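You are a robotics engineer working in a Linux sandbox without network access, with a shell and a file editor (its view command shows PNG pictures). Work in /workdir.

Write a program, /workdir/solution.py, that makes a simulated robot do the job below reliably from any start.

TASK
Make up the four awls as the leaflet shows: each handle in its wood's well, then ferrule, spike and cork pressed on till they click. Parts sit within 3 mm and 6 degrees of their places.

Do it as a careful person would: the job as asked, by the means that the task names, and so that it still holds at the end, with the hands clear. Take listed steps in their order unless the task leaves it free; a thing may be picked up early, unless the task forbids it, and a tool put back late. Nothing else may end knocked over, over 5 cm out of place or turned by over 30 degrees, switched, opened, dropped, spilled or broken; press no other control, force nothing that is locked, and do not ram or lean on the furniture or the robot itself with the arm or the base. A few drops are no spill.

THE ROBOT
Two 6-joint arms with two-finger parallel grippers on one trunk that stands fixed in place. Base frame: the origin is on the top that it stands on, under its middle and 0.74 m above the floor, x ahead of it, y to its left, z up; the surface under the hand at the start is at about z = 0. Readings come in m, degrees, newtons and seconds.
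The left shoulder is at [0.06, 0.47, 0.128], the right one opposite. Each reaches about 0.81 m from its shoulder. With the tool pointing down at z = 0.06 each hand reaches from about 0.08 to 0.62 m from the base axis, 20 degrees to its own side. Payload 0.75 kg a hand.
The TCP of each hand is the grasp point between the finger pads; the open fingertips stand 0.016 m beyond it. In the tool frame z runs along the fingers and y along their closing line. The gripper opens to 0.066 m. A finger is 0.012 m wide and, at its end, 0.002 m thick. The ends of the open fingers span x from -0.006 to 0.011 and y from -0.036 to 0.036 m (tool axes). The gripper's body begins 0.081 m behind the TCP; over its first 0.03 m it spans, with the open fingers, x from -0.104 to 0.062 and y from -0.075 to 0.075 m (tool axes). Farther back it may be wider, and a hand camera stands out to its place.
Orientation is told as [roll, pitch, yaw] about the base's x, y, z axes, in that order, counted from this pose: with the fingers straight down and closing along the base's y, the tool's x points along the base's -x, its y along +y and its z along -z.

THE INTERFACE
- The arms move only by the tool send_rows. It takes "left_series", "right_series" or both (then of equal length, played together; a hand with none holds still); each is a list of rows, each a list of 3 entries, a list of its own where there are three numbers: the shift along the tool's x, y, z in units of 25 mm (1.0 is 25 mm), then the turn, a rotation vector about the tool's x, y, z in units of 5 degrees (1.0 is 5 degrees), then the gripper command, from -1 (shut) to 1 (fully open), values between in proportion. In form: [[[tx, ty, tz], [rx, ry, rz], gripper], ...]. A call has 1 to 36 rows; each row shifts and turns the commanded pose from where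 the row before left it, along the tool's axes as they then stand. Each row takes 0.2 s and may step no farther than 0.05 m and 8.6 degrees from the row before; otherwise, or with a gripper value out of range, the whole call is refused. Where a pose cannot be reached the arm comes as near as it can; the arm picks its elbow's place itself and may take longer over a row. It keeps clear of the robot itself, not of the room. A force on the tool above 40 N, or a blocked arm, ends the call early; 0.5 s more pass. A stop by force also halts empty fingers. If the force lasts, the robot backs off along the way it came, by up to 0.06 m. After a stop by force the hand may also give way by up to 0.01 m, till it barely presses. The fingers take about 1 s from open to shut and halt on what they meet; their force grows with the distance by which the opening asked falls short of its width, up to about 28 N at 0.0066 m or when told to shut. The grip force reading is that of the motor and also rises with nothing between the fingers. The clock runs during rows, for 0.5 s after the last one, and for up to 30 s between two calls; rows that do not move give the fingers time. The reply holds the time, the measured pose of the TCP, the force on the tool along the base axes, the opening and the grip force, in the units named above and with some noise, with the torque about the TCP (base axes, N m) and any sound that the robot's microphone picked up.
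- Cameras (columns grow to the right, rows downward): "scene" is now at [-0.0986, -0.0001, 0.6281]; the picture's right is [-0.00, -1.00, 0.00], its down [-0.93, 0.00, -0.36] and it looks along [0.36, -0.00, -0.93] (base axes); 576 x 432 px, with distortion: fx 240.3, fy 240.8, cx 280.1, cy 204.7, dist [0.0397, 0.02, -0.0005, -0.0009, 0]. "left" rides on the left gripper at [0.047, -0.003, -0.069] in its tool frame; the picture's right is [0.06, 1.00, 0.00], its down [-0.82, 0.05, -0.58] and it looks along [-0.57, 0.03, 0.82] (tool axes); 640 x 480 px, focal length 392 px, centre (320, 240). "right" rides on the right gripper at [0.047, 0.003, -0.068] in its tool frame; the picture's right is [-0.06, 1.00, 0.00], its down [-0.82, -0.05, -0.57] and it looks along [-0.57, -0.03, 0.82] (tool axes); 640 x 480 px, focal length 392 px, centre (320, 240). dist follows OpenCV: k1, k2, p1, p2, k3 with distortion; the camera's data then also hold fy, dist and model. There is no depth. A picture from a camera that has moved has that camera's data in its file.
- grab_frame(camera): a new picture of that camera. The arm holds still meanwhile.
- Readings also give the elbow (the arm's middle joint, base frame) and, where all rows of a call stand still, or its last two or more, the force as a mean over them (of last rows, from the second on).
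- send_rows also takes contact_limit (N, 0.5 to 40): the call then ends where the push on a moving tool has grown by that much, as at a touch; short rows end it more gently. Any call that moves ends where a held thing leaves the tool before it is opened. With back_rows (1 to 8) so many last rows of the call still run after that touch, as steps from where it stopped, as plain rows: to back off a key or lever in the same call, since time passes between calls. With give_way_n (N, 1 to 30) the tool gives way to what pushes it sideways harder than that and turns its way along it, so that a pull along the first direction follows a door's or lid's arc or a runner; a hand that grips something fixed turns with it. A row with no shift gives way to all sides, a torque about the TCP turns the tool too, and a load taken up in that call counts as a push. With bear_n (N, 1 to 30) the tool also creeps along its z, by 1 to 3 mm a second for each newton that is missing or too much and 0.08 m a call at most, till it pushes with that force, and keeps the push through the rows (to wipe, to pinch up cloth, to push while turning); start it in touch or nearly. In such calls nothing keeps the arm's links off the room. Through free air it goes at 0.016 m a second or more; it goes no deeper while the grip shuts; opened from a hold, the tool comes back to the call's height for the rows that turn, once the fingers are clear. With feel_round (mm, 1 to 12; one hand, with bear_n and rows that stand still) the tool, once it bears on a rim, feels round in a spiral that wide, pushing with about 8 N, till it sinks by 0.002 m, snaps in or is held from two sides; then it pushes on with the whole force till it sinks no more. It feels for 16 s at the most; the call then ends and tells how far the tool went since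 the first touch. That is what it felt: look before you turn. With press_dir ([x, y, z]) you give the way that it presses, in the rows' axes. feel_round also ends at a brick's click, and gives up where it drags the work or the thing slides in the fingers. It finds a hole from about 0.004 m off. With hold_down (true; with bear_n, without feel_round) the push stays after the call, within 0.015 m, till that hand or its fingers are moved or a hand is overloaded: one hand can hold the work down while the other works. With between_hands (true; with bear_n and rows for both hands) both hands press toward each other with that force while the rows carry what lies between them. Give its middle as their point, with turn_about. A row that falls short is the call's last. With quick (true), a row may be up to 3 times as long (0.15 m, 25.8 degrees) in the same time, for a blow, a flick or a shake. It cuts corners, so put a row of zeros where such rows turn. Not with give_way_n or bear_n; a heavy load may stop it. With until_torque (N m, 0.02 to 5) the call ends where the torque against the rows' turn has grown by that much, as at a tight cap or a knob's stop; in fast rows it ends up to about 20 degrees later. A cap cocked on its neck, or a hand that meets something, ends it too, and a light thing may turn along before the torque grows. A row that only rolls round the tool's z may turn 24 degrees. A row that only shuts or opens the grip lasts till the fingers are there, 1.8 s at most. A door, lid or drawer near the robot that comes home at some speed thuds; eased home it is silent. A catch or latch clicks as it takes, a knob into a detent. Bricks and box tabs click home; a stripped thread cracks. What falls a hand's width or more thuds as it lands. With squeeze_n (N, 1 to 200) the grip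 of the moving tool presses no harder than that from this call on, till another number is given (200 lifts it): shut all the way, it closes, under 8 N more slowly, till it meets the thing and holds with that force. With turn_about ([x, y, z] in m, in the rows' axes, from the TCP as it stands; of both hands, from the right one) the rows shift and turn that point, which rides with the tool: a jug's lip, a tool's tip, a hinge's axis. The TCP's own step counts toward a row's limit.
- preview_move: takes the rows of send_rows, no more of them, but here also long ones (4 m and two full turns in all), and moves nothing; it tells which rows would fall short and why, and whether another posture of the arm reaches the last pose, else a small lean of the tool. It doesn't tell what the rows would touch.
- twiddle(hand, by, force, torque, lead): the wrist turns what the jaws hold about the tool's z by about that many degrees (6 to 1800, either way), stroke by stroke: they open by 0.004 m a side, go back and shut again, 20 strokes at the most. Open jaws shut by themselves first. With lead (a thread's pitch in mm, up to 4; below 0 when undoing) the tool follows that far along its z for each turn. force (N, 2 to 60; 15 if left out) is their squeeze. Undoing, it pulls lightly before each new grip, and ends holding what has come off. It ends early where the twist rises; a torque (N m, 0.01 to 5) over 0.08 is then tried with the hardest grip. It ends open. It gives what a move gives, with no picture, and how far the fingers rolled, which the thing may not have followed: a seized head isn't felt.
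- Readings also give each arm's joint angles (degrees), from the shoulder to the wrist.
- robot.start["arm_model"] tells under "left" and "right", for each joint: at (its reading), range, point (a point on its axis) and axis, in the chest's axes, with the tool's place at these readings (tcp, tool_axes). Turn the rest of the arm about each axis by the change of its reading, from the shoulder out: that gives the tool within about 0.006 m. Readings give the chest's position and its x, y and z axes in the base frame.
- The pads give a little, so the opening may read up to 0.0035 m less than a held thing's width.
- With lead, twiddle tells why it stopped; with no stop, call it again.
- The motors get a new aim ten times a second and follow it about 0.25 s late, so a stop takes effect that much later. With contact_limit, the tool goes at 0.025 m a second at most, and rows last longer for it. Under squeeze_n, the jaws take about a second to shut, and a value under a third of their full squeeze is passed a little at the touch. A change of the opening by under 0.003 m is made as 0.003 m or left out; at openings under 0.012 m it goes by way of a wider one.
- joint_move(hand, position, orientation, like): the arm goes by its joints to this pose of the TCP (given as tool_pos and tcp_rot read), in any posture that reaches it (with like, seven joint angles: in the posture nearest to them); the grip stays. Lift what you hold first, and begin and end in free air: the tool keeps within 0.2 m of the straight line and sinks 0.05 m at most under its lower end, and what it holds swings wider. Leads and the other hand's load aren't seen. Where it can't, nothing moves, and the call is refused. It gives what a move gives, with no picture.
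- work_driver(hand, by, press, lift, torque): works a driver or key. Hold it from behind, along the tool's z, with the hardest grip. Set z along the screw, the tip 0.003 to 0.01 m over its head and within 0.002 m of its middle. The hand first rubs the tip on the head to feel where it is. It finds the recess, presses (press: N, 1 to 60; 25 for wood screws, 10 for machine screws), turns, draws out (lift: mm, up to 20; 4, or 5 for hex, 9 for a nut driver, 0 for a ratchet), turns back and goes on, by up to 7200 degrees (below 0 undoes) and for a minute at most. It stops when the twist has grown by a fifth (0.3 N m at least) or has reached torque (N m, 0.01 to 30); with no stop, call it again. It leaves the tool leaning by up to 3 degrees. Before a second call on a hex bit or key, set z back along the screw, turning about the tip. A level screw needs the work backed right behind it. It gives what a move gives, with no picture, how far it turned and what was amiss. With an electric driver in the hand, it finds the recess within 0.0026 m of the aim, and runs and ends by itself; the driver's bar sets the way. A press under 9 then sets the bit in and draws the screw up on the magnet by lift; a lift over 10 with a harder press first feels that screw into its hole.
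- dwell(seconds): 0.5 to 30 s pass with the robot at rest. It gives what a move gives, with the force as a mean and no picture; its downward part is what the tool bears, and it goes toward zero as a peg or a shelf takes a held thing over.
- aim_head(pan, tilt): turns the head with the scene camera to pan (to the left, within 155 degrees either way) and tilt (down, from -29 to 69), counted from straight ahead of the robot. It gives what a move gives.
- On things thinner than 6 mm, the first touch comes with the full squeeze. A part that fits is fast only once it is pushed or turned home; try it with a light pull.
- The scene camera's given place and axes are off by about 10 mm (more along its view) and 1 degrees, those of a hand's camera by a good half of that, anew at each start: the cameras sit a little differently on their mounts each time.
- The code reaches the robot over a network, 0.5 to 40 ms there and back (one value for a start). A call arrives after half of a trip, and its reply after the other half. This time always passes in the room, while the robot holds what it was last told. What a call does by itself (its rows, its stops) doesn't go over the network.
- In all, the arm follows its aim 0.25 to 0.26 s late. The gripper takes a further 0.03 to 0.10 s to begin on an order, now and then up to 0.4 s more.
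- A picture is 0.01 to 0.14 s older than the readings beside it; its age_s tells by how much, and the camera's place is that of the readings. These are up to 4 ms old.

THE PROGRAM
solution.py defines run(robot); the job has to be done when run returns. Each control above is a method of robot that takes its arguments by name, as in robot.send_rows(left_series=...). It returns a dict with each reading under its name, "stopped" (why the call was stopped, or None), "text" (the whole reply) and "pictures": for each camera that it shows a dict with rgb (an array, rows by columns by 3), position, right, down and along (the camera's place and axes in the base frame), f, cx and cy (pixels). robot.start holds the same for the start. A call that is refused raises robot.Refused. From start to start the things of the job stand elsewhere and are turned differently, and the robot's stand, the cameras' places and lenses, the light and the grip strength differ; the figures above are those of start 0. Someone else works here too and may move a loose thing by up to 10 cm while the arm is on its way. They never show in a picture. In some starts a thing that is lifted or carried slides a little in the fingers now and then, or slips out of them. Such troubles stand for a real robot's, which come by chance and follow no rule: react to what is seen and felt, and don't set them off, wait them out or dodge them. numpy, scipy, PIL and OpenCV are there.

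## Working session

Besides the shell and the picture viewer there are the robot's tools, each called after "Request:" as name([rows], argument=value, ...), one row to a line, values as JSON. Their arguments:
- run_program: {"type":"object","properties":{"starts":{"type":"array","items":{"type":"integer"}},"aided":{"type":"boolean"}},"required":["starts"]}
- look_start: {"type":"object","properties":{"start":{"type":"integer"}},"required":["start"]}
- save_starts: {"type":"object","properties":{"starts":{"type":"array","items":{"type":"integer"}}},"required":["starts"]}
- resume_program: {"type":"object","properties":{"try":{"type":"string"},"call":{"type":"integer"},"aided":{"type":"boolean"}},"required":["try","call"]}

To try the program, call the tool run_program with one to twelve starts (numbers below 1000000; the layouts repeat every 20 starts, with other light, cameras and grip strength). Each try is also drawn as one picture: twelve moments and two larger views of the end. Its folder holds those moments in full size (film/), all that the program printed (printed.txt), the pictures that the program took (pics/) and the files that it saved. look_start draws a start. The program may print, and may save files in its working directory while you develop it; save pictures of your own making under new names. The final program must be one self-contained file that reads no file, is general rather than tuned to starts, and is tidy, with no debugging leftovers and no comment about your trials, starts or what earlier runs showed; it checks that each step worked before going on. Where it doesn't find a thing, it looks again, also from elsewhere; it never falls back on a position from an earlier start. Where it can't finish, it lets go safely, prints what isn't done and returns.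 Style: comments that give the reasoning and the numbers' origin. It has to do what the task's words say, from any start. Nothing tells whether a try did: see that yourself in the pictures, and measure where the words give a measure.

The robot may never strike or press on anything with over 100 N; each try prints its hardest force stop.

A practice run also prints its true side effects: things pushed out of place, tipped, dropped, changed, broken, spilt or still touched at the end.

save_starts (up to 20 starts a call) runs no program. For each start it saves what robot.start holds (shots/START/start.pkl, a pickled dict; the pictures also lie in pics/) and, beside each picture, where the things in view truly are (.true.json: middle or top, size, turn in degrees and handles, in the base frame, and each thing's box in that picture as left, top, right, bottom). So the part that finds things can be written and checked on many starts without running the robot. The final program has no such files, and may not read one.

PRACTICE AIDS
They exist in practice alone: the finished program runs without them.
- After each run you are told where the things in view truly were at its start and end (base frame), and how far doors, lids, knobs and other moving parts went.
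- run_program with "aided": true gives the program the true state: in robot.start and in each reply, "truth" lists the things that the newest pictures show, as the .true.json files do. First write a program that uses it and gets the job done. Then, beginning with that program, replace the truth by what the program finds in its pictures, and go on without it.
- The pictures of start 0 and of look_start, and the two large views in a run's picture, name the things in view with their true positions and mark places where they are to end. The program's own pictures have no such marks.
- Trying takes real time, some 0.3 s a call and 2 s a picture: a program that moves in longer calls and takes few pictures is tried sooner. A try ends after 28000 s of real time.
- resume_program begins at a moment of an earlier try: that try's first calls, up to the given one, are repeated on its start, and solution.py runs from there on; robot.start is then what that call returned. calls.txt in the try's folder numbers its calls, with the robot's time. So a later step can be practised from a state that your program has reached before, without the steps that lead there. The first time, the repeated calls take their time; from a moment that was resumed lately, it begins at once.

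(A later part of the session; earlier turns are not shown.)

```bash
cd /workdir; cat src/d_arm.py src/e_room.py
```

```text
# ---------------------------------------------------------------- calibration and arm motion

class Calibration:
    """A Kalman filter for what the readings get wrong. Per arm it holds an offset for each joint and
    a small twist of the tool, and then the place and turn of the rack, which is screwed down and so
    serves as the target in every picture that shows it."""

    # The hand is said to be 2 to 6 degrees off; most of that is in the wrist.
    ARM_DOUBT = np.r_[np.radians([1.2, 0.5, 0.6, 3, 2.5, 2.5]), [0.5 * MM] * 3, [0.35 * DEG] * 3]
    RACK_DOUBT = np.r_[0.02, 0.02, 0.2 * MM, 2 * DEG]
    # What constant offsets leave unexplained in a single posture.
    POSTURE_DOUBT = np.r_[[0.4 * MM] * 3, [0.12 * DEG] * 3]

    def __init__(self):
        self.x = np.r_[np.zeros(26), RACK_HEIGHT, 0]
        self.P = np.diag(np.r_[self.ARM_DOUBT, self.ARM_DOUBT, self.RACK_DOUBT] ** 2)
        self.rack = Body(RACK, np.eye(4))

    def place_rack(self, T):
        self.x[[24, 25, 27]] = *T[:2, 3], azimuth_of(T[:3, 0])
        self.rack.T = pose(self.x[24:27], about(Z, self.x[27]))

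    def fix_rack(self):
        """From here on the rack defines the frame, so that what has been found stays where it is."""
        self.P -= self.P[:, 24:] @ np.linalg.solve(self.P[24:, 24:], self.P[24:])

    def update(self, arm, picture, blockers):
        """Fits the rack in a hand's picture and corrects the hand's pose by it. Tells whether the rack was seen."""
        corrected = arm.hand.T if arm.corrected else None
        arm.correct(None)
        rack, hand = self.rack.T, arm.hand.T
        arm_to_rack = carry(rack[:3, 3] - hand[:3, 3])
        H = np.zeros((6, 28))
        H[:3, 24:27], H[5, 27] = np.eye(3), 1
        H[:, arm.slot] = -arm_to_rack @ np.c_[arm.chain.jacobian(arm.q + arm.errors[:6], hand[:3, 3]), np.kron(np.eye(2), hand[:3, :3])]
        S = H @ self.P @ H.T + arm_to_rack @ np.diag(self.POSTURE_DOUBT ** 2) @ arm_to_rack.T
        seen, reaches = Body(RACK, rack), (7, 5, 3, 2, 2)
        if np.sqrt(S.diagonal()[:3].max()) > 2 * MM:
            ray = unit(rack[:3, 3] - picture.eye)
            guesses = [nudged(rack, np.r_[ray * depth * MM, 0, 0, yaw * DEG]) for depth in (-15, 0, 15) for yaw in (-4, 0, 4)]
            seen.T, reaches = picture.search(seen, blockers, 70, guesses, blur=4)[1], (14, 10) + reaches
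        [quality], C = fit([(picture, seen)], [(seen, rack, np.linalg.inv(S))], blockers, reaches)
        if quality.share < 0.75 or quality.count < 60:
            arm.correct(corrected)
            return False
        if corrected is None:  # further pictures in the same posture would count the same error again
            K = self.P @ H.T @ np.linalg.inv(S)
            self.x += K @ twist_to(rack, seen.T)
            self.P -= K @ (S - C) @ K.T
            self.rack.T = pose(self.x[24:27], about(Z, self.x[27]))
        # What remains belongs to this posture: the hand takes it up until it next travels.
        arm.correct(self.rack.T @ inverse(seen.T) @ hand)
        return True


class Arm:
    """One arm. Angles (q) are as the motors read them; poses are where the hand truly is."""

    # The wrist keeps 22 degrees from its singularity. Beyond 74 degrees toward the other shoulder
    # the upper arm meets the trunk, and with the elbow bent by less than 26 the height is unsteady.
    LOW, HIGH = np.radians([[-74, -50, 26, -165, 22, -165], [100, 70, 145, 165, 120, 165]])
    # The joints are springs (N m per radian) that sag under the arm's weight (N at the elbow, the wrist and
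    # 0.1 m beyond it) and stick until the command leads them by an angle, plus a share of their sag.
    # These figures are a least-squares fit to small moves in many postures.
    STIFFNESS, WEIGHTS = np.array([43, 265, 227, 78, 37, 10.4]), (10.5, 4.3, 3.2)
    STICKING, SHARE = np.radians([0.095, 0.58, 0.42, 0.064, 0.106, 0.2]), np.array([0, 0.405, 0, 0.2, 0.2, 0])
    WIDEST = 0.066

    def __init__(self, robot, side, calibration):
        self.robot, self.side, self.calibration = robot, side, calibration
        self.outward = 1 if side == "left" else -1
        self.slot = slice(0, 12) if side == "left" else slice(12, 24)
        self.chain = Chain(robot.start["arm_model"][side], np.array(robot.start["chest position"]))
        self.hand, self.local, self.corrected, self.held = Body(None, np.eye(4)), np.eye(4), False, None
        self.grip, self.clicks, self.in_step, self.slides = 1.0, 0, False, 0
        self.take(robot.start)
        self.aim, self.sent = self.chain.forward(self.q), self.q
        self.mount = inverse(self.aim) @ camera_pose(robot.start["pictures"][side])
        self.camera = Body(None, self.mount, self.hand)

    # ---- where it is

    @property
    def errors(self):
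        return self.calibration.x[self.slot]

    @property
    def tool(self):
        return pose(self.errors[6:9], turn(self.errors[9:])) @ self.local

    def pose_at(self, q):
        return self.chain.forward(q + self.errors[:6]) @ self.tool

    def solve(self, T):
        return self.chain.solve(T @ inverse(self.tool)) - self.errors[:6]

    def spare(self, q):
        """How far the angles are inside their limits; below zero, they are outside."""
        q = q * [self.outward, 1, 1, 1, 1, 1]
        return np.minimum(q - self.LOW, self.HIGH - q)

    def correct(self, T):
        """Takes T as the hand's true pose in this posture; None goes back to the calibration."""
        self.local, self.corrected = np.eye(4), T is not None
        if self.corrected:
            self.local = inverse(self.pose_at(self.q)) @ T
        self.hand.T = self.pose_at(self.q)

    def take(self, reply):
        R = Rotation.from_euler("xyz", reply[self.side + "_tcp_rot"], degrees=True).as_matrix() @ attitude(0, 0)
        self.q = self.chain.solve(pose(reply[self.side + "_tool_pos"], R))
        self.opening = reply[self.side + "_opening"]
        self.clicks += "snap" in str(reply.get("heard"))
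        self.hand.T, self.hand.shape = self.pose_at(self.q), finger_shape(self.opening)

    def picture(self):
        reply = self.robot.grab_frame(camera=self.side)
        shot = reply["pictures"][self.side]
        self.clicks += "snap" in str(reply.get("heard"))
        self.q = self.chain.solve(camera_pose(shot) @ inverse(self.mount))  # the joints creep between calls
        self.hand.T = self.pose_at(self.q)
        return Picture(shot, self.camera)

    def find_fingers(self, picture):
        """Shifts the camera on its mount until the fingers are where the picture shows them."""
        fingers = Body(self.hand.shape, self.hand.T)
        self.camera.T = self.mount
        ray = unit(fingers.T[:3, 3] - picture.eye)
        seen = picture.search(fingers, [], 110, [shifted(fingers.T, ray * k * MM) for k in range(-30, 31, 2)], blur=3)[1]
        self.camera.world = self.hand.T @ inverse(seen) @ self.camera.world
        [quality], _ = fit([(picture, self.hand)], [(self.camera, self.hand.T @ self.mount, spread(6, 0.4))], [], (8, 5, 3, 2, 2))
        return quality.share > 0.8

    # ---- how it moves

    def send(self, commands, **options):
        """One row for each set of commanded angles. A stop or a row that falls short is a setback."""
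        for first in range(0, len(commands), 36):
            rows, aim = [], self.aim
            for T in self.chain.forward(np.array(commands[first:first + 36])):
                step = (twist_to(aim, T).reshape(2, 3) @ aim[:3, :3] / [[0.025], [5 * DEG]]).round(7)
                rows.append([*step.tolist(), self.grip])
                aim = T
            reply = self.robot.send_rows(**{self.side + "_series": rows}, **options)
            self.take(reply)
            if reply["stopped"] or "out of reach" in reply["text"]:
                self.aim, self.sent, self.in_step = self.chain.forward(self.q), self.q, False
                raise Setback(reply["stopped"] or "a pose was out of reach")
            self.aim = aim
        self.sent = commands[-1]

    def band(self, q):
        """The middle and half the width of the band of commands within which the joints stay at these angles."""
        frames, elbow, wrist = self.chain.frames(q)
        loads = zip(self.WEIGHTS, (elbow, wrist, wrist + 0.1 * frames[5][:, 2]), (2, 3, 6))
        sag = sum(weight * self.chain.jacobian(q, place)[2] * (np.arange(6) < bearers) for weight, place, bearers in loads) / self.STIFFNESS
        return q + sag, self.STICKING + self.SHARE * np.abs(sag)

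    def follow(self, path, fine=False):
        """Goes through these angles. Each joint's command keeps to the band's edge while the joint moves, and
        for two more rows as it lags. Then it returns to the middle, where the joint does not creep on."""
        path = np.array([self.q, *path] + [path[-1]] * 3)
        steps = np.diff(path, axis=0)
        moving = np.sign(steps) * (np.abs(steps) > 0.004 * DEG)
        way = moving.copy()
        for lag in (1, 2):
            way[lag:] = np.where(way[lag:], way[lag:], moving[:-lag])
        middle, half = np.swapaxes([self.band(q) for q in path[1:]], 0, 1)
        commands = middle + way * half
        if fine:  # the robot ignores steps of about a millimetre, unless the tool also turns a little
            commands[-3::-2, 5] -= 1 * DEG
        self.send(commands)

    def swing(self, corners):
        """Straight lines in joint space, in rows of at most 30 mm and 6 degrees, halting at each corner."""
        path = []
        for a, b in zip([self.q, *corners], corners):
            T = self.chain.forward(np.linspace(a, b, 21))
            steps = np.array([length(twist_to(A, B).reshape(2, 3)) for A, B in zip(T, T[1:])])
            rows = int(20 * (steps / [0.03, 6 * DEG]).max()) + 2
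            path += [*np.linspace(a, b, rows + 1)[1:], b]
        self.follow(path[:-1])

    def slide(self, goal, free=True, step=0.008):
        """A straight line to a pose, or by a shift."""
        begin = self.hand.T
        twist = np.r_[goal, 0, 0, 0] if np.ndim(goal) == 1 else twist_to(begin, goal)
        rows = int(max(length(twist[:3]) / step, length(twist[3:]) / (4 * DEG))) + 2
        path = self.solve(np.array([nudged(begin, twist * k / rows) for k in range(1, rows + 1)]))
        if self.spare(path[-1]).min() < min(-8 * DEG, self.spare(self.q).min() - 2 * DEG):
            raise Setback("a pose was beyond the joints' limits")
        before = self.q
        self.follow(path, fine=True)
        note('slid', twist_to(self.chain.forward(path[-1]), self.chain.forward(self.q)) * TW, (self.q - path[-1]) / DEG * 10, (path[-1] - before) / DEG) if free else 0  #D
        if free and np.abs(self.q - before)[1:3].min() > 0.3 * DEG:
            # A steady miss means that the robot's commanded pose is not quite the one kept here.
            self.slides += 1
            self.aim = shifted(self.aim, (self.chain.forward(self.q) - self.chain.forward(path[-1]))[:3, 3] / min(5, 1 + self.slides))

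    def trim(self, point, goal, beyond=0.0):
        """Takes a point that rides with the hand to a goal nearby, and on downward by beyond. The wrist's first two
        joints line it up, then the shoulder moves alone: these have little play, and friction holds the others."""
        J = self.chain.jacobian(self.q + self.errors[:6], point)[:3]
        wrist, shoulder = np.zeros((2, 6))
        shoulder[1], *wrist[3:5] = np.linalg.solve(J[:, [1, 3, 4]], goal - point)
        shoulder[1] -= beyond / J[2, 1]
        shares = np.linspace(0, 1, 3 + int(length(J @ shoulder) / 0.003))[:, None]
        self.follow([self.q + wrist / 2, self.q + wrist, *(self.q + wrist + shoulder * shares)], fine=True)

    def lift(self, point, height):
        """Raises or lowers a point that rides with the hand by the shoulder alone."""
        self.trim(point, point, -height)

    def press(self, point, force, depth):
        """Pushes down with a point that rides with the hand, 3 N more at each step, until there is a click,
        the force is reached or the hand has sunk by depth. Sideways drift is steered against."""
        clicks, hold, grip = self.clicks, self.hand.T, apply(inverse(self.hand.T), point)
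        rock = np.r_[np.zeros(5), 1.5 * DEG]  # makes the robot take small steps, as in follow
        middle, half = self.band(self.q)
        self.sent = middle - half * np.sign(self.chain.jacobian(self.q, point)[2]) * [0, 1, 1, 0, 1, 0]
        for _ in range(round(force / 3)):
            now = apply(self.hand.T, grip)
            J = self.chain.jacobian(self.q + self.errors[:6], now)
            drift = (point - now) * [1, 1, 0]
            drift = np.r_[unit(drift) * max(0, length(drift) - 0.4 * MM), 0.5 * twist_to(self.hand.T, hold)[3:]]
            step = J[:3].T @ (-3 * UP) / self.STIFFNESS + 0.7 * np.linalg.solve(J, drift)
            self.send([self.sent + step / 2 + rock, self.sent + step, self.sent + step + rock, self.sent + step])
            note('press', 3 * (_ + 1), (apply(self.hand.T, grip) - point) / MM, self.robot.last[self.side + '_force'], self.opening, self.clicks > clicks)  #D
            if self.clicks > clicks or point[2] - apply(self.hand.T, grip)[2] > depth:
                break
        self.send(np.linspace(self.sent, self.band(self.q)[0], 5)[1:])
        return self.clicks > clicks

    def set_opening(self, width, wait=True):
        self.grip = float(np.clip(2 * width / self.WIDEST - 1, -1, 1))
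        if wait:
            self.send([self.sent] * 3)

    def get_in_step(self):
        """Rows count from the commanded pose, which is not told; a joint move sets it to a known one."""
        self.sent = self.band(self.q)[0]
        self.aim = self.chain.forward(self.sent)
        angles = Rotation.from_matrix(self.aim[:3, :3] @ attitude(0, 0)).as_euler("xyz", degrees=True)
        self.take(self.robot.joint_move(hand=self.side, position=self.aim[:3, 3].tolist(), orientation=angles.tolist()))
        self.in_step, self.slides = True, 0


# ---------------------------------------------------------------- obstacles and paths

def edge_points(corners, pairs, spacing):
    return np.vstack([segment(corners[a], corners[b], int(length(corners[a] - corners[b]) / spacing) + 2, 0, 1)[0]
                      for a, b in pairs])


BOX_EDGES = [(a, a + bit) for bit in (1, 2, 4) for a in range(8) if not a & bit]
# The gripper's body as the robot's description gives it, taken 70 mm deep.
PALM = Convex(box_corners((-0.104, -0.075, -0.151), (0.062, 0.075, -0.081)))
PALM_POINTS = np.unique(edge_points(PALM.corners, BOX_EDGES, 0.035).round(5), axis=0)
# A finger as a wedge from its tip to the body; y counts from the pad.
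FINGER = Convex(np.array([[x, y, z] for xs, ys, z in (((-3, 9), (0, 2), 16.4), ((-38, 28), (0, 44), -81))
                          for x in xs for y in ys]) * MM)
FINGER_POINTS = np.unique(edge_points(FINGER.corners, [(0, 4), (1, 5), (2, 6), (3, 7)], 0.012).round(5), axis=0)


class Room:
    """Everything that an arm can run into: solids (bodies made of convex pieces) and balls."""

    def __init__(self, arms, fixtures, parts):
        self.arms, self.fixtures, self.parts = arms, fixtures, parts

    @property
    def solids(self):
        return self.fixtures + [part for part in self.parts if not len(part.kind.balls)]

    @staticmethod
    def links(arm, q):
        """Balls along the forearm, at the wrist and round the camera: centres and radii."""
        _, elbow, wrist = arm.chain.frames(q + arm.errors[:6])
        centres = [elbow + (wrist - elbow) * k for k in np.linspace(0, 1, 7)]
        centres += [apply(arm.pose_at(q), p) for p in ([0, 0, -0.16], [0.056, 0, -0.082])]
        return np.stack(centres, -2), np.r_[np.full(8, 0.055), 0.022]

    def robot_balls(self, arm, other_arm=True):
        """The head's mast, the arms' bases and the other arm, as (x, y, z, radius)."""
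        balls = [[0, 0, 0.015, 0.055]] + [[-0.13 * z, 0, z, 0.048] for z in np.arange(0.05, 0.6, 0.04)]
        for other in self.arms:
            balls += [[*other.chain.shoulder[:2], z, radius] for z, radius in ((-0.03, 0.115), (0.05, 0.075), (0.12, 0.08))]
            if other is not arm and other_arm:
                balls += [*np.column_stack(self.links(other, other.q)), [*apply(other.hand.T, [-0.02, 0, -0.08]), 0.14]]
        return np.array(balls)

    def outer_points(self, arm, T, opening, load):
        """Balls on the fingers, the palm (which counts as 5 mm larger) and the load: centres and radii."""
        fingers = np.vstack([(FINGER_POINTS + [0, opening / 2, 0]) * [1, side, 1] for side in (1, -1)])
        own = np.vstack([np.c_[fingers, np.zeros(len(fingers))], np.c_[PALM_POINTS, np.full(len(PALM_POINTS), 5 * MM)], load])
        return apply(T, own[:, :3]), own[:, 3]

    def clearance(self, arm, q, opening, skip=(), landing=False):
        """The least distance between the arm, at each of these angles, and anything but skip. A landing is
        planned ahead: the other arm will have made way, and fingers and load may near the table."""
        T = arm.pose_at(q)
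        balls = np.vstack([self.robot_balls(arm, not landing)]
                          + [part.balls(part.world) for part in self.parts if part not in skip and part is not arm.held])
        load = arm.held.balls(arm.held.T) if arm.held and not landing else np.zeros((0, 4))
        own, links = self.outer_points(arm, T, opening, load), self.links(arm, q)
        points, radii = np.concatenate([own[0], links[0]], 1), np.r_[own[1], links[1]]
        gaps = [(points[..., 2] - radii)[:, 2 * len(FINGER_POINTS) if landing else 0:]]
        for body in self.solids:
            if body not in skip:
                local = apply(inverse(body.world), points)
                gaps += [solid.distance(local) - radii for solid in body.shape.solids]
        rounded = slice(len(own[1]) - len(load), None)
        between = length(points[:, rounded, None] - balls[:, :3]) - radii[rounded, None] - balls[:, 3]
        local = apply(inverse(T), balls[:, :3])
        local[..., 1] = np.abs(local[..., 1])
        gaps += [between.min(1), PALM.distance(local) - balls[:, 3] - 5 * MM,
                 FINGER.distance(local - [0, opening / 2, 0]) - balls[:, 3]]
        return np.min([gap.min(1) for gap in gaps], axis=0)

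    def route(self, arm, goal):
        """Corners of a path to the goal angles. Swinging the shoulder back lifts the hand nearly straight
        up and is possible in any posture, so paths rise that way, cross over and come down again."""
        def raised(q, angle):
            return q - np.array([0, min(angle * DEG, q[1] - arm.LOW[1]), 0, 0, 0, 0])

        def tightness(corners):
            """By how much the path falls short of 25 mm clearance, and of a height at which it passes over
            any loose thing (0.1 m at most) that has not been seen; near its ends, less will do."""
            q = np.vstack([np.linspace(a, b, int(np.abs(b - a).max() / (1.5 * DEG)) + 2) for a, b in zip(corners, corners[1:])])
            T, gap = arm.pose_at(q), self.clearance(arm, q, arm.opening)
            points, radii = self.outer_points(arm, T, arm.opening, arm.held.balls(arm.held.T) if arm.held else np.zeros((0, 4)))
            height, tcp = (points[..., 2] - radii).min(1), T[:, :3, 3]
            wanted = np.min([gap[end] + 0.15 * length(tcp - tcp[end]) for end in (0, -1)], axis=0)
            lofty = np.min([height[end] + length((tcp - tcp[end])[:, :2]) for end in (0, -1)], axis=0)
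            return max((np.minimum(wanted, 0.025) - gap).max(), (np.minimum(lofty, 0.11) - height).max() / 2)

        rises = sorted(((a, b) for a in (0, 6, 13, 22, 34) for b in (0, 6, 13, 22, 34)), key=sum)
        routes = [[raised(arm.q, a), raised(goal, b)] for a, b in rises]
        drawn_in = [np.r_[q[0], np.radians([-25, 110]), (arm.q[3:] + goal[3:]) / 2] for q in (arm.q, goal)]
        routes += [[raised(arm.q, a), *drawn_in, raised(goal, b)] for a, b in rises if a and b]
        best = None
        for corners in routes:
            corners = [arm.q] + [b for a, b in zip([arm.q, *corners], [*corners, goal]) if np.abs(b - a).max() > 1e-6]
            short = tightness(corners) if len(corners) > 1 else 0
            if best is None or short < best[0] - 1 * MM:
                best = short, corners[1:]
            if short < 2 * MM:
                break
        if best[0] > 12 * MM:
            raise Setback("there was no free path")
        return best[1]

    def travel(self, arm, goal):
        """Takes the hand to a pose by a free path, after the other arm has made way."""
        for other in self.arms:
            if other is not arm and np.abs(other.q - self.home(other)).max() > 8 * DEG:
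                self.park(other)
        arm.correct(None)
        arm.swing(self.route(arm, arm.solve(goal)) or [arm.q])

    @staticmethod
    def home(arm):
        """Drawn in before its own shoulder, clear of the other arm's work and of the head's view."""
        return arm.chain.solve(pose(arm.chain.shoulder + [0.2, 0, 0.14], attitude(0, 0)))

    def park(self, arm):
        arm.correct(None)
        arm.swing(self.route(arm, self.home(arm)) or [arm.q])
        if not arm.in_step:
            arm.get_in_step()
```

```bash
cd /workdir; cat src/f_find.py
```

```text
# ---------------------------------------------------------------- finding things

class Kind:
    """What a sort of thing is like. Measures are given in mm along its axis, from its foot.

    colour: the middle and half the range of what Backdrop measures on it. areas: the least and the
    most that it covers in a view (square mm). balls: (station, radius) of balls that cover it.
    lying: the height of its foot's middle and the slope of its axis (degrees) when on its side.
    station, width: where it is gripped, and the opening that is read there. entry, home: the height
    over the handle's foot at which its foot meets the awl (or the well), and at which it is seated."""

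    def __init__(self, name, shape, colour, areas, balls=(), lying=None, station=0, width=0, entry=0, home=0):
        self.name, self.shape, self.colour, self.areas, self.lying = name, shape, np.array(colour), areas, lying
        self.balls = np.array([[0, 0, s, r] for s, r in balls]).reshape(-1, 4) * MM
        self.station, self.width, self.entry, self.home = np.array([station, width, entry, home]) * MM
        self.middle = np.vstack(shape.pieces).mean(0)
        self.opening = self.width + 0.014  # on the way to it and from it

    def fits(self, opening):
        """Whether shut fingers that read this opening can have it between them."""
        return abs(opening - self.width) < min(2.5 * MM, self.width / 2)

    def on_side(self, place, azimuth):
        """Lying on the table with its middle over a place and its top toward the azimuth."""
        R = about(Z, azimuth) @ about(Y, (90 - self.lying[1]) * DEG)
        return pose([*(place - R @ self.middle)[:2], self.lying[0] * MM], R)

    def rests(self, picture, pixel):
        """The ways in which it can rest on the table with its middle at a pixel: first those in
        which it is laid out, then those in which it may end after a fall."""
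        place = picture.on_level(pixel, self.middle[2]) * [1, 1, 0]
        if self is HOLDER:
            return [[pose(place, about(Z, a)) for a in np.radians(np.arange(-90, 90, 8))]]
        azimuths = np.radians(np.arange(0, 360 if self is HANDLES else 180, 4 if self is SPIKES else 18))
        lying = [self.on_side(picture.on_level(pixel, self.lying[0] * MM), a) for a in azimuths]
        return [lying] if self is SPIKES else [lying, [pose(place)]] if self is CORKS else [[pose(place)], lying]


HANDLES = Kind("handle", HANDLE, [(0, 0.5, 0), (0.8, 0.4, 0.5)], (500, 9000),
               [(12, 18.5), (28, 18.5), (44, 14.5), (60, 13), (74, 9)], (17, -4), 75, 11.5, 22.2, 0)
FERRULES = Kind("ferrule", FERRULE, [(-0.15, 0.33, -0.4), (0.37, 0.08, 0.24)], (50, 900), [(7, 10.5)], (8.4, 0), 9, 15.8, 80, 66)
SPIKES = Kind("spike", SPIKE, [(0, 0.2, 0), (1, 0.2, 0.2)], (100, 900), [(s, 4) for s in range(2, 92, 8)], (2.5, 0), 40, 3.7, 80, 56)
CORKS = Kind("cork", CORK, [(0.54, 0.34, -0.24), (0.26, 0.08, 0.08)], (120, 1300), [(6, 10.5), (18, 10)], (8.7, -2), 16, 14.6, 148, 133)
HOLDER = Kind("spike block", BLOCK, [(0.55, 0.38, -0.28), (0.3, 0.12, 0.12)], (4500, 20000))
WOODS = {"BLACKWOOD": (-0.7, 0.21, -0.02), "BOXWOOD": (0.54, 0.37, -0.57), "PADAUK": (0.25, 0.9, -0.2), "PURPLEHEART": (-0.22, 0.63, 0.37)}
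TABLE_LO, TABLE_HI = np.array([-0.1, -0.5]), np.array([0.68, 0.56])  # the part of the table that the arms reach


class Part(Body):
    """A thing of the job. Its parent is the hand that holds it, or the block or handle that it sits in."""

    def __init__(self, kind, T, parent=None):
        super().__init__(kind.shape, T, parent)
        self.kind, self.wood, self.seated, self.clicked = kind, None, False, False
        self.range = 0  # how far off the camera was that placed it
        self.doubts = 0  # how many pictures in a row have not shown it where it should be

    @property
    def middle(self):
        return apply(self.world, self.kind.middle)

    @property
    def upright(self):
        return self.world[2, 2] > np.cos(20 * DEG)

    def balls(self, T):
        return np.c_[apply(T, self.kind.balls[:, :3]), self.kind.balls[:, 3]]

    def attach(self, parent):
        T, self.parent = self.world, parent
        self.world = T

    def settle(self):
        """Puts it exactly on the table, standing or lying."""
        if self.upright:
            self.T = pose(self.middle * [1, 1, 0], about(Z, azimuth_of(self.T[:3, 0])))
        else:
            self.T = self.kind.on_side(self.middle, azimuth_of(self.T[:3, 2]))

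    def fit_on_table(self, picture, blockers):
        """Lays its outline on the picture's edges; lying, it is tried both ways round."""
        guesses, results = [self.T], []
        if not self.upright and self.kind in (CORKS, SPIKES):
            guesses.append(self.kind.on_side(self.middle, azimuth_of(-self.T[:3, 2])))
        for self.T in guesses:
            doubt = spread([4, 4, 0.6], [0.5, 0.5, 10])
            if not self.upright:
                doubt = spread([4, 4, 0.6], [5, 5 if self.kind is HANDLES else 1.5, 12], about(Z, azimuth_of(self.T[:3, 2])))
            scale = picture.f * MM / length(self.middle - picture.eye)  # pixels per mm
            reaches = (10,) * (self.kind is HOLDER) + (max(4, 2 * scale), 3, 2, 2)
            results.append((fit([(picture, self)], [(self, self.T, doubt)], blockers, reaches)[0][0], self.T))
        quality, self.T = max(results, key=lambda result: result[0].closeness)
        self.settle()
        return quality


class Backdrop:
    """Sorts a picture's pixels into bare table, known bodies, and what stands out from the table."""

    def __init__(self, picture, bodies, balls):
        self.picture = picture
        grid = np.stack(np.meshgrid(*[np.arange(1.5, n, 4) for n in picture.size]), -1)
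        spots = picture.on_level(grid.reshape(-1, 2), 0)
        rays = unit(picture.rays(grid.reshape(-1, 2)))
        free = (rays[:, 2] < -0.35) & ((spots[:, :2] > TABLE_LO) & (spots[:, :2] < TABLE_HI)).all(1)
        for *centre, radius in balls:
            free &= length(np.cross(rays, centre - picture.eye)) > radius
        for body in bodies:
            free[free] = ~body.hides(picture.eye, spots[free])
        free = cv2.erode(free.reshape(grid.shape[:2]).astype(np.uint8), np.ones((3, 3), np.uint8))
        self.free = cv2.resize(free, tuple(picture.size), interpolation=cv2.INTER_NEAREST)
        # Brightness of red, and red and blue against green, as logarithms: shadows leave the last two alone.
        shade = np.log(cv2.GaussianBlur(picture.rgb, (0, 0), 0.8) + 10)
        colour = shade[..., [0, 0, 2]] - shade[..., 1:2] * np.float32([0, 1, 1])
        self.colour = colour - (np.median(colour[self.free > 0][::7], 0) if self.free.any() else 0)
        dark = np.clip(-self.colour[..., 0] - 0.4, 0, 0.3) / 4  # blackwood has little colour
        self.thing = np.clip((length(self.colour[..., 1:]) + dark - 0.06) / 0.14, 0, 1).astype(np.float32)

    def window(self, shape, T, margin):
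        pixels, depth = self.picture.project(apply(T, np.vstack(shape.pieces)))
        corner = np.floor(pixels.min(0)).astype(int) - margin
        return corner, np.ceil(pixels.max(0)).astype(int) + margin - corner

    def crop(self, image, corner, size):
        return cv2.warpAffine(image, np.c_[np.eye(2), -corner], tuple(size), flags=cv2.INTER_NEAREST)

    def match(self, shape, T, reach):
        """Slides the silhouette over the picture. The score is how much it covers of things, less how
        much there is of them in a rim around it. Returns the best score and the pose for it."""
        corner, size = self.window(shape, T, 6)
        inside = self.picture.silhouette(shape, T, corner, size)
        rim = cv2.dilate(inside, np.ones((11, 11), np.uint8)) - cv2.dilate(inside, np.ones((3, 3), np.uint8))
        free = self.crop(self.free, corner - reach, size + 2 * reach).astype(np.float32)
        thing = self.crop(self.thing, corner - reach, size + 2 * reach) * free
        (inner, seen), (outer, rim_seen) = [[cv2.matchTemplate(image, mask.astype(np.float32), cv2.TM_CCORR) / mask.sum()
                                             for image in (thing, free)] for mask in (inside, rim)]
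        score = inner / np.maximum(seen, 0.75) - outer / np.maximum(rim_seen, 0.3) - 0.1 * (1 - seen)
        _, best, _, at = cv2.minMaxLoc(score)
        middle = apply(T, np.vstack(shape.pieces).mean(0))
        return best, shifted(T, self.picture.on_level(self.picture.project(middle)[0] + at - reach, middle[2]) - middle)

    def within(self, body):
        """The share of the body that is in view, how much of that stands out, and its colour."""
        corner, size = self.window(body.shape, body.world, 2)
        if size.max() > 2000:
            return 0, 0, np.zeros(3)
        inside = self.picture.silhouette(body.shape, body.world, corner, size) > 0
        seen = inside & (self.crop(self.free, corner, size) > 0)
        if not seen.any():
            return 0, 0, np.zeros(3)
        return seen.sum() / inside.sum(), self.crop(self.thing, corner, size)[seen].mean(), np.median(self.crop(self.colour, corner, size)[seen], 0)

    def explain(self, body):
        mask = self.picture.silhouette(body.shape, body.world, np.zeros(2), self.picture.size)
        self.free[cv2.dilate(mask, np.ones((5, 5), np.uint8)) > 0] = 0

    def blobs(self):
        """Middles, half sizes (pixels) and areas (square mm, across the line of sight) of what stands out."""
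        mask = cv2.morphologyEx(((self.thing > 0.7) & (self.free > 0)).astype(np.uint8), cv2.MORPH_OPEN, np.ones((3, 3), np.uint8))
        _, _, stats, middles = cv2.connectedComponentsWithStats(mask)
        for box, middle in zip(stats[1:], middles[1:]):
            place = self.picture.on_level(middle, 0.01)
            area = box[4] * (self.picture.project(place)[1] / self.picture.f / MM) ** 2
            if area > 50 and self.in_range(place if area < 1000 else self.picture.on_level(middle, 0.035), self.picture.eye):
                yield middle, box[2:4] // 2, area

    @staticmethod
    def in_range(places, eye):
        """Small parts are told apart up to 0.45 m away, and looking down by 35 degrees or more."""
        return length(places - eye) < min(0.45, eye[2] / np.sin(35 * DEG))

    def recognise(self, kind, guesses, reach, blockers, keen):
        """Tries these poses for a thing. Returns a merit and the thing, if silhouette, colour and edges
        agree. The mat's own pale flecks score up to 0.7 as small parts."""
        score, T = max((self.match(kind.shape, T, reach) for T in guesses), key=lambda result: result[0])
        part = Part(kind, T)
        seen, _, colour = self.within(part)
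        small = kind in (FERRULES, CORKS)
        if score < (0.68 if small else 0.55) or seen < (0.65 if keen else 0.9 if small else 0.8):
            return 0, None
        if (np.abs(colour - kind.colour[0]) > 1.8 * kind.colour[1]).any():
            return 0, None
        quality = part.fit_on_table(self.picture, blockers)
        if kind is HANDLES:  # light changes the brightness more than the hue
            misfit, part.wood = min((length((colour - WOODS[wood]) * [0.5, 1, 1]), wood) for wood in WOODS)
            if misfit > 0.3:
                return 0, None
        part.range = length(part.middle - self.picture.eye)
        part.dbg = (score, seen, colour, quality)  #D
        return (score + quality.closeness, part) if quality.share > 0.6 and score + quality.share > 1.45 else (0, None)

    def discover(self, kinds, blockers, keen):
        """The things that explain the blobs. The largest go first, since they may touch smaller ones.
        A keen look also allows for things that have fallen over or are partly hidden."""
        found, tried = [], []
        while len(tried) < 30:
            fresh = [blob for blob in self.blobs() if all(length(blob[0] - other) > 2 for other in tried)]
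            if not fresh:
                break
            pixel, half, area = max(fresh, key=lambda blob: blob[2])
            tried.append(pixel)
            best, thing = 0, None
            for kind in kinds:
                if kind.areas[0] < area < kind.areas[1] and (thing is None or thing.kind is CORKS):
                    for fallen, guesses in enumerate(kind.rests(self.picture, pixel)):
                        if not fallen or (keen and best < 1.6):
                            merit, part = self.recognise(kind, guesses, 4 + half // 2, blockers + found, keen)
                            if merit - 0.25 * fallen > max(best, 1.1):
                                best, thing = merit - 0.25 * fallen, part
            if thing:
                found.append(thing)
                self.explain(thing)
        return found


def lettering(word, size):
    ink = cv2.putText(np.zeros((120, 900), np.uint8), word, (10, 90), cv2.FONT_HERSHEY_SIMPLEX, 3, 255, 12)
    x, y, width, height = cv2.boundingRect(ink)
    return cv2.resize(ink[y:y + height, x:x + width].astype(np.float32), size, interpolation=cv2.INTER_AREA)


def read_labels(picture, rack, blockers):
    """For each well, how like each wood's name its label is; zeros where the label is not in clear view."""
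    likeness = np.zeros((4, 4))
    x, y = np.meshgrid(*[np.arange(half - 0.8 * MM, 0.8 * MM - half, -0.25 * MM) for half in LABEL_HALF], indexing="ij")
    for k, well in enumerate(WELLS):
        points = apply(rack.T, well + np.c_[x.ravel() + LABEL_AT[0], y.ravel(), 0 * x.ravel()])
        pixels, depth = picture.project(points)
        if picture.inside(pixels).all() and depth.max() < 0.36 and not any(b.hides(picture.eye, points[::7]).any() for b in blockers):
            grey = picture.sample(pixels.reshape(*x.shape, 2)).mean(2)
            ink = np.clip(1 - grey / np.percentile(grey, 85), 0, 1)
            columns, rows = (np.flatnonzero(inked >= 0.4 * inked.max()) for inked in (ink.max(0), ink.mean(1)))
            ink = cv2.GaussianBlur(ink[rows[0]:rows[-1] + 1, columns[0]:columns[-1] + 1], (0, 0), 1)
            for j, word in enumerate(WOODS):
                model = cv2.GaussianBlur(lettering(word, ink.shape[::-1]), (0, 0), 2)
                likeness[k, j] = cv2.matchTemplate(ink, model, cv2.TM_CCOEFF_NORMED)[0, 0]
    return likeness


def find_rack(picture):
    """The rack and the leaflet behind it, roughly, from the head's picture: the rack is the bar of pale
    wood that best fills a box of its size. Returns None if there is none."""
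    cell = 2 * MM
    x, y = np.meshgrid(np.arange(0.6, 0.05, -cell), np.arange(0.45, -0.45, -cell), indexing="ij")
    shade = np.log(picture.sample(picture.project(np.stack([x, y, 0 * x + RACK_HEIGHT], -1))[0]) + 8)
    red, green, _ = np.moveaxis(shade - np.median(shade, (0, 1)), -1, 0)
    wood = np.clip((red - green) / 0.4, 0, 1) * np.clip(red / 0.6, 0, 1)
    down, across = (np.mgrid[:185, :185] - 92) * cell
    results = []
    for yaw in np.radians(np.arange(-20, 21, 2)):
        beyond = np.maximum(np.abs(across * np.cos(yaw) - down * np.sin(yaw)) - 0.145, np.abs(across * np.sin(yaw) + down * np.cos(yaw)) - 0.04)
        inside, rim = beyond < 0, (beyond >= 0) & (beyond < 0.02)
        _, score, _, (u, v) = cv2.minMaxLoc(cv2.filter2D(wood, -1, inside / inside.sum() - rim / rim.sum()))
        results.append((score, pose([x[v, u], y[v, u], RACK_HEIGHT], about(Z, yaw))))
    score, T = max(results, key=lambda result: result[0])
    rack = Body(RACK, T)
    rack.T = picture.search(rack, [], 10, [T @ pose([0.012, 0, 0], about(Z, a * DEG)) for a in (-2, 0, 2)], blur=1.2)[1]
    leaflet = Body(LEAFLET, pose([0.16, 0, -RACK_HEIGHT]), rack)
    sure, leaflet.world = picture.search(leaflet, [], 50, [leaflet.world @ pose(R=about(Z, a * DEG)) for a in range(-8, 9, 2)], blur=2)
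    for body in (rack, leaflet):
        level = body.world.copy()
        level[2, 3] = RACK_HEIGHT if body is rack else 0
        fit([(picture, body)], [(body, level, spread([20, 20, 0.1], [0.1, 0.1, 3]))], [], (6, 4, 3, 2, 2) if body is leaflet else (3, 2, 2))
    return (rack.T, leaflet.T) if score > 0.3 and sure > 0.5 else None
```

```bash
cd /workdir; cat src/g_bench.py
```

```text
# ---------------------------------------------------------------- what is on the table

def grid(*axes):
    return np.stack(np.meshgrid(*axes, indexing="ij"), -1).reshape(-1, len(axes))


class Bench:
    """What is known of the table, and the looking that keeps it up to date."""

    def __init__(self, robot):
        self.robot, self.calibration, self.parts = robot, Calibration(), []
        self.arms = [Arm(robot, side, self.calibration) for side in ("left", "right")]
        self.rack = self.calibration.rack
        self.leaflet = Body(LEAFLET, np.eye(4), self.rack)
        self.room = Room(self.arms, [], self.parts)
        self.woods = []  # as the wells' labels name them
        self.last_place = {}  # for each kind, where one was last missed
        self.spike_dropped = False
        # The block and what stands in it, for as long as its place is not known.
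        self.block = Part(HOLDER, np.eye(4))
        self.stock = [self.block] + [Part(SPIKES, pose(hole), self.block) for hole in BLOCK_HOLES]

    def of_kind(self, kind):
        return [part for part in self.parts if part.kind is kind]

    def riders(self, body):
        """The parts that are this body or ride on it."""
        return [part for part in self.parts if part.rides_on(body)]

    def company(self, base):
        """The awl that a part is put on, with all that is on it: the fingers have to come close to those."""
        return self.riders(base) if getattr(base, "kind", None) is HANDLES else []

    def blockers(self, arm):
        return [arm.hand] + self.room.fixtures + self.parts

    def socket(self, handle):
        """The pose, on the rack, of a handle that stands in its wood's well."""
        return pose(WELLS[self.woods.index(handle.wood)] - UP * HANDLES.entry)

    def forget(self, part):
        self.last_place[part.kind] = part.middle
        note('forget', part.kind.name, part.middle / MM)  #D
        if part is self.block:
            self.stock = self.riders(part)
        self.spike_dropped |= part.kind is SPIKES
        for rider in self.riders(part):
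            self.parts.remove(rider)

    # ---- getting to know the robot and the rack

    def prepare(self):
        for arm in self.arms:  # straight back toward the shoulder is safe whatever stands ahead
            arm.slide(arm.chain.shoulder + 0.24 * heading(arm.q[0]) + 0.15 * UP - arm.hand.T[:3, 3], free=False, step=0.03)
            arm.get_in_step()
            self.room.park(arm)
        for pan, tilt in ((0, 60), (0, 68), (15, 55), (-15, 55), (0, 45)):
            self.robot.aim_head(pan=pan, tilt=tilt)
            shot = self.robot.grab_frame(camera="scene")["pictures"]["scene"]
            found = find_rack(Picture(shot, Body(None, camera_pose(shot))))
            if found:
                break
        else:
            raise Setback("the rack and the leaflet were not found")
        self.calibration.place_rack(found[0])
        self.leaflet.T = found[1]
        self.room.fixtures = [self.rack, self.leaflet, Body(WALLS, pose(found[1][:3, 3] * [1, 0, 1]), self.rack)]
        likeness = sum(self.calibrate(arm) for arm in self.arms)
        orders = sorted((likeness[range(4), order].sum(), order) for order in permutations(range(4)))
        if orders[-1][0] - orders[-2][0] < 0.5:
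            raise Setback("the labels could not be read")
        self.woods = [list(WOODS)[k] for k in orders[-1][1]]
        self.calibration.fix_rack()
        note('woods', self.woods, 'rack', self.calibration.x[24:] * [1e3, 1e3, 1e3, 57.3], 'leaflet', self.leaflet.T[:3, 3] / MM)  #D

    def calibrate(self, arm):
        """Finds the fingers in the hand's camera, then views the rack from postures as unlike each other
        as can be. Returns what the labels look like in those views."""
        for azimuth, lean in ((0, 0), (-30, -20), (-60, 0), (20, -20)):
            self.room.travel(arm, pose(arm.chain.shoulder + [0.2, 0, 0.14], attitude(arm.outward * azimuth * DEG, lean * DEG)))
            if arm.find_fingers(arm.picture()):
                break
        else:
            raise Setback("the fingers were not found in the hand's picture")
        azimuth, lean, distance, along = grid(np.arange(-110, 31, 14), np.arange(-30, 41, 10), (0.22, 0.26, 0.3, 0.34), (0, 0.05, 0.1)).T
        R = attitude(arm.outward * azimuth * DEG, lean * DEG)
        sight = R @ unit(arm.camera.T[:3, 2] - 0.25 * arm.camera.T[:3, 1])  # passes clear of the fingertips
        target = apply(self.rack.T, np.outer(arm.outward * along, [0, 1, 0]) - [0.01, 0, 0])
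        T = pose(target - sight * distance[:, None] - R @ arm.camera.T[:3, 3], R)
        q = arm.solve(T)
        usable = (arm.spare(q).min(1) > 3 * DEG) & (T[:, 2, 3] > 0.16) & (sight[:, 2] < -0.5)
        usable[usable] = self.room.clearance(arm, q[usable], arm.WIDEST, landing=True) > 0.05
        novelty, likeness, seen = np.minimum(1, 1.2 - np.abs(lean) / 60), np.zeros((4, 4)), 0
        for _ in range(14):
            k = np.where(usable, novelty - 3 * distance - along, -np.inf).argmax()
            novelty = np.minimum(novelty if seen else 1, length(q - q[k]))
            usable[k] = False
            self.room.travel(arm, T[k])
            picture = arm.picture()
            before = arm.hand.T  #D
            if self.calibration.update(arm, picture, [arm.hand]):
                likeness += read_labels(picture, self.rack, [arm.hand])
                seen += 1
            note('cal', arm.side, seen, azimuth[k], lean[k], distance[k], twist_to(before, arm.hand.T) * TW)  #D
            if seen == 7:
                break
        if seen < 3:
            raise Setback("the rack was not found in the hand's pictures")
        return likeness

    # ---- looking

    def look(self, arm):
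        """A picture from where the hand is. If it shows the rack, that corrects the hand's pose."""
        picture = arm.picture()
        before = arm.hand.T  #D
        ok = self.calibration.update(arm, picture, self.blockers(arm))
        note('look', arm.side, ok, twist_to(before, arm.hand.T) * TW)  #D
        return picture

    def refit(self, body, picture, arm, expected, doubt, slack=0.0, reaches=(6, 4, 3, 2, 2), least=25):
        """Fits a body together with the parts that ride on it, if need be after sliding it by up to slack. A poor fit
        leaves it where it was. Returns the share of its outline that was found, or None if too little is in view."""
        kept, blockers = body.T, self.blockers(arm)
        views = [(picture, part) for part in [body] + [part for part in self.parts if part.parent is body]]
        quality = fit(views, [(body, expected, doubt)], blockers, reaches)[0][0]
        if slack and quality.share < 0.8:
            first, body.T = body.T, kept
            body.world = picture.search(body, blockers, slack * picture.f / length(body.middle - picture.eye), blur=2)[1]
            again = fit(views, [(body, expected, doubt)], blockers, reaches)[0][0]
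            note('  slid', body.kind.name, quality.share, again.share)  #D
            quality, body.T = (again, body.T) if again.closeness > quality.closeness + 0.05 else (quality, first)
        share = quality.share if quality.count >= least * quality.share > 0 else None
        if share is None or share < 0.55:
            body.T = kept
        return share

    def notice(self, arm, picture, keen):
        """Brings the loose things up to date with a picture. Returns those that it shows."""
        self.refit(self.leaflet, picture, arm, self.leaflet.world, spread([3, 4, 0.01], [0.01, 0.01, 0.5]), 0, (12, 6, 3, 2), 40)
        loose = [part for part in self.parts if part.parent is None]
        shown = []
        for block in self.of_kind(HOLDER):
            share = self.see_block(arm, picture, block)
            if share is not None and share > 0.7:
                shown.append(block)
        known = [arm.hand] + self.room.fixtures + [part for part in self.parts if part.parent or part in shown]
        backdrop = Backdrop(picture, known, self.room.robot_balls(arm))
        for part in loose:
            seen, stands_out, _ = backdrop.within(part)
            if seen > 0.5 and stands_out < 0.25 and backdrop.in_range(part.middle, picture.eye):
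                self.forget(part)
        kinds = (HOLDER, HANDLES, CORKS, FERRULES) + (SPIKES,) * self.spike_dropped
        return shown + [self.enter(part) for part in backdrop.discover(kinds, known, keen)]

    def enter(self, new):
        """Adds a thing that was seen, or takes it for a known one. A nearer view counts for more."""
        if new.kind is HOLDER:  # it looks the same either way round
            self.block.T = new.T @ pose(R=about(Z, np.pi * (self.block.T[:3, 0] @ new.T[:3, 0] < 0)))
            self.parts += self.stock
            self.stock = []
            note('block', new.middle / MM, azimuth_of(self.block.T[:3, 0]) / DEG, np.r_[new.dbg[0], new.dbg[1], new.dbg[3]])  #D
            return self.block
        for old in [part for part in self.parts if part.parent is None and part is not self.block]:
            apart = length(old.middle - new.middle)
            same = old.kind is new.kind and old.wood == new.wood and (old.wood or apart < 0.014)
            if same or (apart < 0.014 and new.range > old.range):
                if same and (new.range < old.range + 0.08 or apart > 0.014):
                    old.T, old.range = new.T, new.range
                return old
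            if apart < 0.014:
                self.forget(old)
        self.parts.append(new)
        note('new', new.kind.name, new.wood, new.middle / MM, new.upright, np.r_[new.dbg[0], new.dbg[1], new.dbg[3]])  #D
        return new

    def see_block(self, arm, picture, block):
        scale = picture.f * MM / length(block.middle - picture.eye)  # pixels per mm
        share = self.refit(block, picture, arm, block.T, spread([3, 3, 0.5], [0.2, 0.2, 2]), 0.012, (max(6, 4 * scale), 6, 4, 3, 2, 2), 20)
        block.settle()
        return share

    def see_awl(self, arm, picture, handle):
        """A handle has about a millimetre of play in its well."""
        socket = self.rack.T @ self.socket(handle)
        return self.refit(handle, picture, arm, pose(socket[:3, 3], rotation_onto(handle.world[:3, 2], UP) @ handle.world[:3, :3]),
                          spread([0.8, 0.8, 0.3], [1, 1, 5]), 4 * MM, (8, 5, 3, 2, 2))

    def see_base(self, arm, picture, base):
        return self.see_block(arm, picture, base) if base.kind is HOLDER else self.see_awl(arm, picture, base)

    def see(self, arm, part, far):
        """Looks at a part that the hand is coming for, and from afar also at what is around it."""
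        picture = self.look(arm)
        if far:
            self.notice(arm, picture, keen=True)
        if part not in self.parts:
            raise Setback(f"the {part.kind.name} was gone")
        if part.parent is None:
            blockers = self.blockers(arm)
            if far:
                part.T = picture.search(part, blockers, 6 * MM * picture.f / length(part.middle - picture.eye))[1]
            share, part.range = part.fit_on_table(picture, blockers).share, 0.2
        elif part.kind is HANDLES:
            share = self.see_awl(arm, picture, part)
        else:
            base = self.see_base(arm, picture, part.parent)
            share = self.refit(part, picture, arm, part.world, spread([0.5, 0.5, 0.7], [1, 1, 1]), 4 * MM)
            note('base', base, 'part', share, (part.T[:3, 3]) / MM, part.T[:2, 2] / DEG)  #D
            if not far and share is not None:  # it was there a moment ago
                share = max(share, base or 0)
        note('see', part.kind.name, share)  #D
        part.doubts = part.doubts + 1 if share is not None and share < 0.5 else 0
        # A part that sits in something hardly gets away, so it takes more views to give it up.
        if part.doubts > (2 if part.parent else 0):
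            self.forget(part)
        if part.doubts:
            raise Setback(f"the {part.kind.name} was not seen")

    def see_held(self, arm, picture):
        """Fits the part between the fingers. It can only shift between the pads and turn about their
        closing line; if it is not where it was, it is sought further down and turned."""
        part, axes = arm.held, arm.hand.T[:3, :3]
        pad = apply(arm.hand.T, PAD)
        before = part.world  #D

        def refit(shift, tilt):
            return self.refit(part, picture, arm, part.world, spread([shift, 0.4, shift], [0.6, tilt, 0.6], axes, pad - part.world[:3, 3]))

        kept, share = part.T, refit(0.8, 1.5)
        if share is not None and share < 0.7:
            first, part.T = part.T, kept
            guesses = [pose(pad - UP * sunk * MM, turn(axes[:, 1] * angle * DEG)) @ pose(-pad) @ part.world
                       for sunk in range(-3, 13, 3) for angle in range(-24, 25, 4)]
            part.world = picture.search(part, self.blockers(arm), 12, guesses, blur=2)[1]
            again = refit(2, 4) or 0
            note('held searched', share, again)  #D
            if again < share + 0.1:
                part.T = first
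            share = max(share, again)
        note('held', share, twist_to(before, part.world) * TW)  #D
        return share

    def search(self, enough, near=None):
        """Takes one view after another, each showing most of what has been seen least, until enough()."""
        cells = np.pad(grid(np.arange(-0.05, 0.63, 0.03), np.arange(-0.47, 0.53, 0.03)), ((0, 0), (0, 1)), constant_values=0.008)
        weights = np.exp(-(length(cells - self.rack.T[:3, 3]) / 0.45) ** 2)
        if near is not None:
            weights = 0.05 * weights + np.exp(-(length((cells - near)[:, :2]) / 0.12) ** 2)
        views = [view for arm in self.arms for view in self.views(arm, cells)]
        shows = np.array([seen for _, _, seen in views], float)
        for count in range(45):
            if enough():
                return True
            effort = np.array([np.abs(arm.solve(T) - arm.q).max() for arm, T, _ in views])
            k = (shows @ weights / (2.5 + effort)).argmax()
            arm, T, seen = views[k]
            weights[seen] *= 0.04
            shows[k] = 0
            arm.set_opening(arm.WIDEST, wait=False)
            self.room.travel(arm, T)
            self.notice(arm, self.look(arm), keen=near is not None or count >= 10)
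        return enough()

    def views(self, arm, cells):
        """Poses from which a hand can look down on the table, and the cells that each shows."""
        radius, bearing, swing, lean = grid((0.2, 0.3, 0.4, 0.5), np.arange(-72, 5, 15), np.arange(-120, 121, 40), (-25, 0)).T
        bearing = arm.outward * bearing * DEG
        T = pose(arm.chain.shoulder * [1, 1, 0] + radius[:, None] * heading(bearing) + 0.22 * UP, attitude(bearing + swing * DEG, lean * DEG))
        T = T[arm.spare(arm.solve(T)).min(1) > 0]
        T = T[self.room.clearance(arm, arm.solve(T), arm.WIDEST, landing=True) > 0.04]
        fingers, bases = finger_shape(0.05), self.room.robot_balls(arm, False)
        for hand in T:
            camera = hand @ arm.camera.T
            local = apply(inverse(camera), cells)
            seen = (np.abs(local[:, :2]) < local[:, 2:] * [0.72, 0.52]).all(1) & Backdrop.in_range(cells, camera[:3, 3])
            seen &= (length(cells[:, None] - bases[:, :3]) > bases[:, 3]).all(1)
            for body in [Body(fingers, hand)] + self.room.solids:
                seen[seen] = ~body.hides(camera[:3, 3], cells[seen])
            yield arm, hand, seen
```

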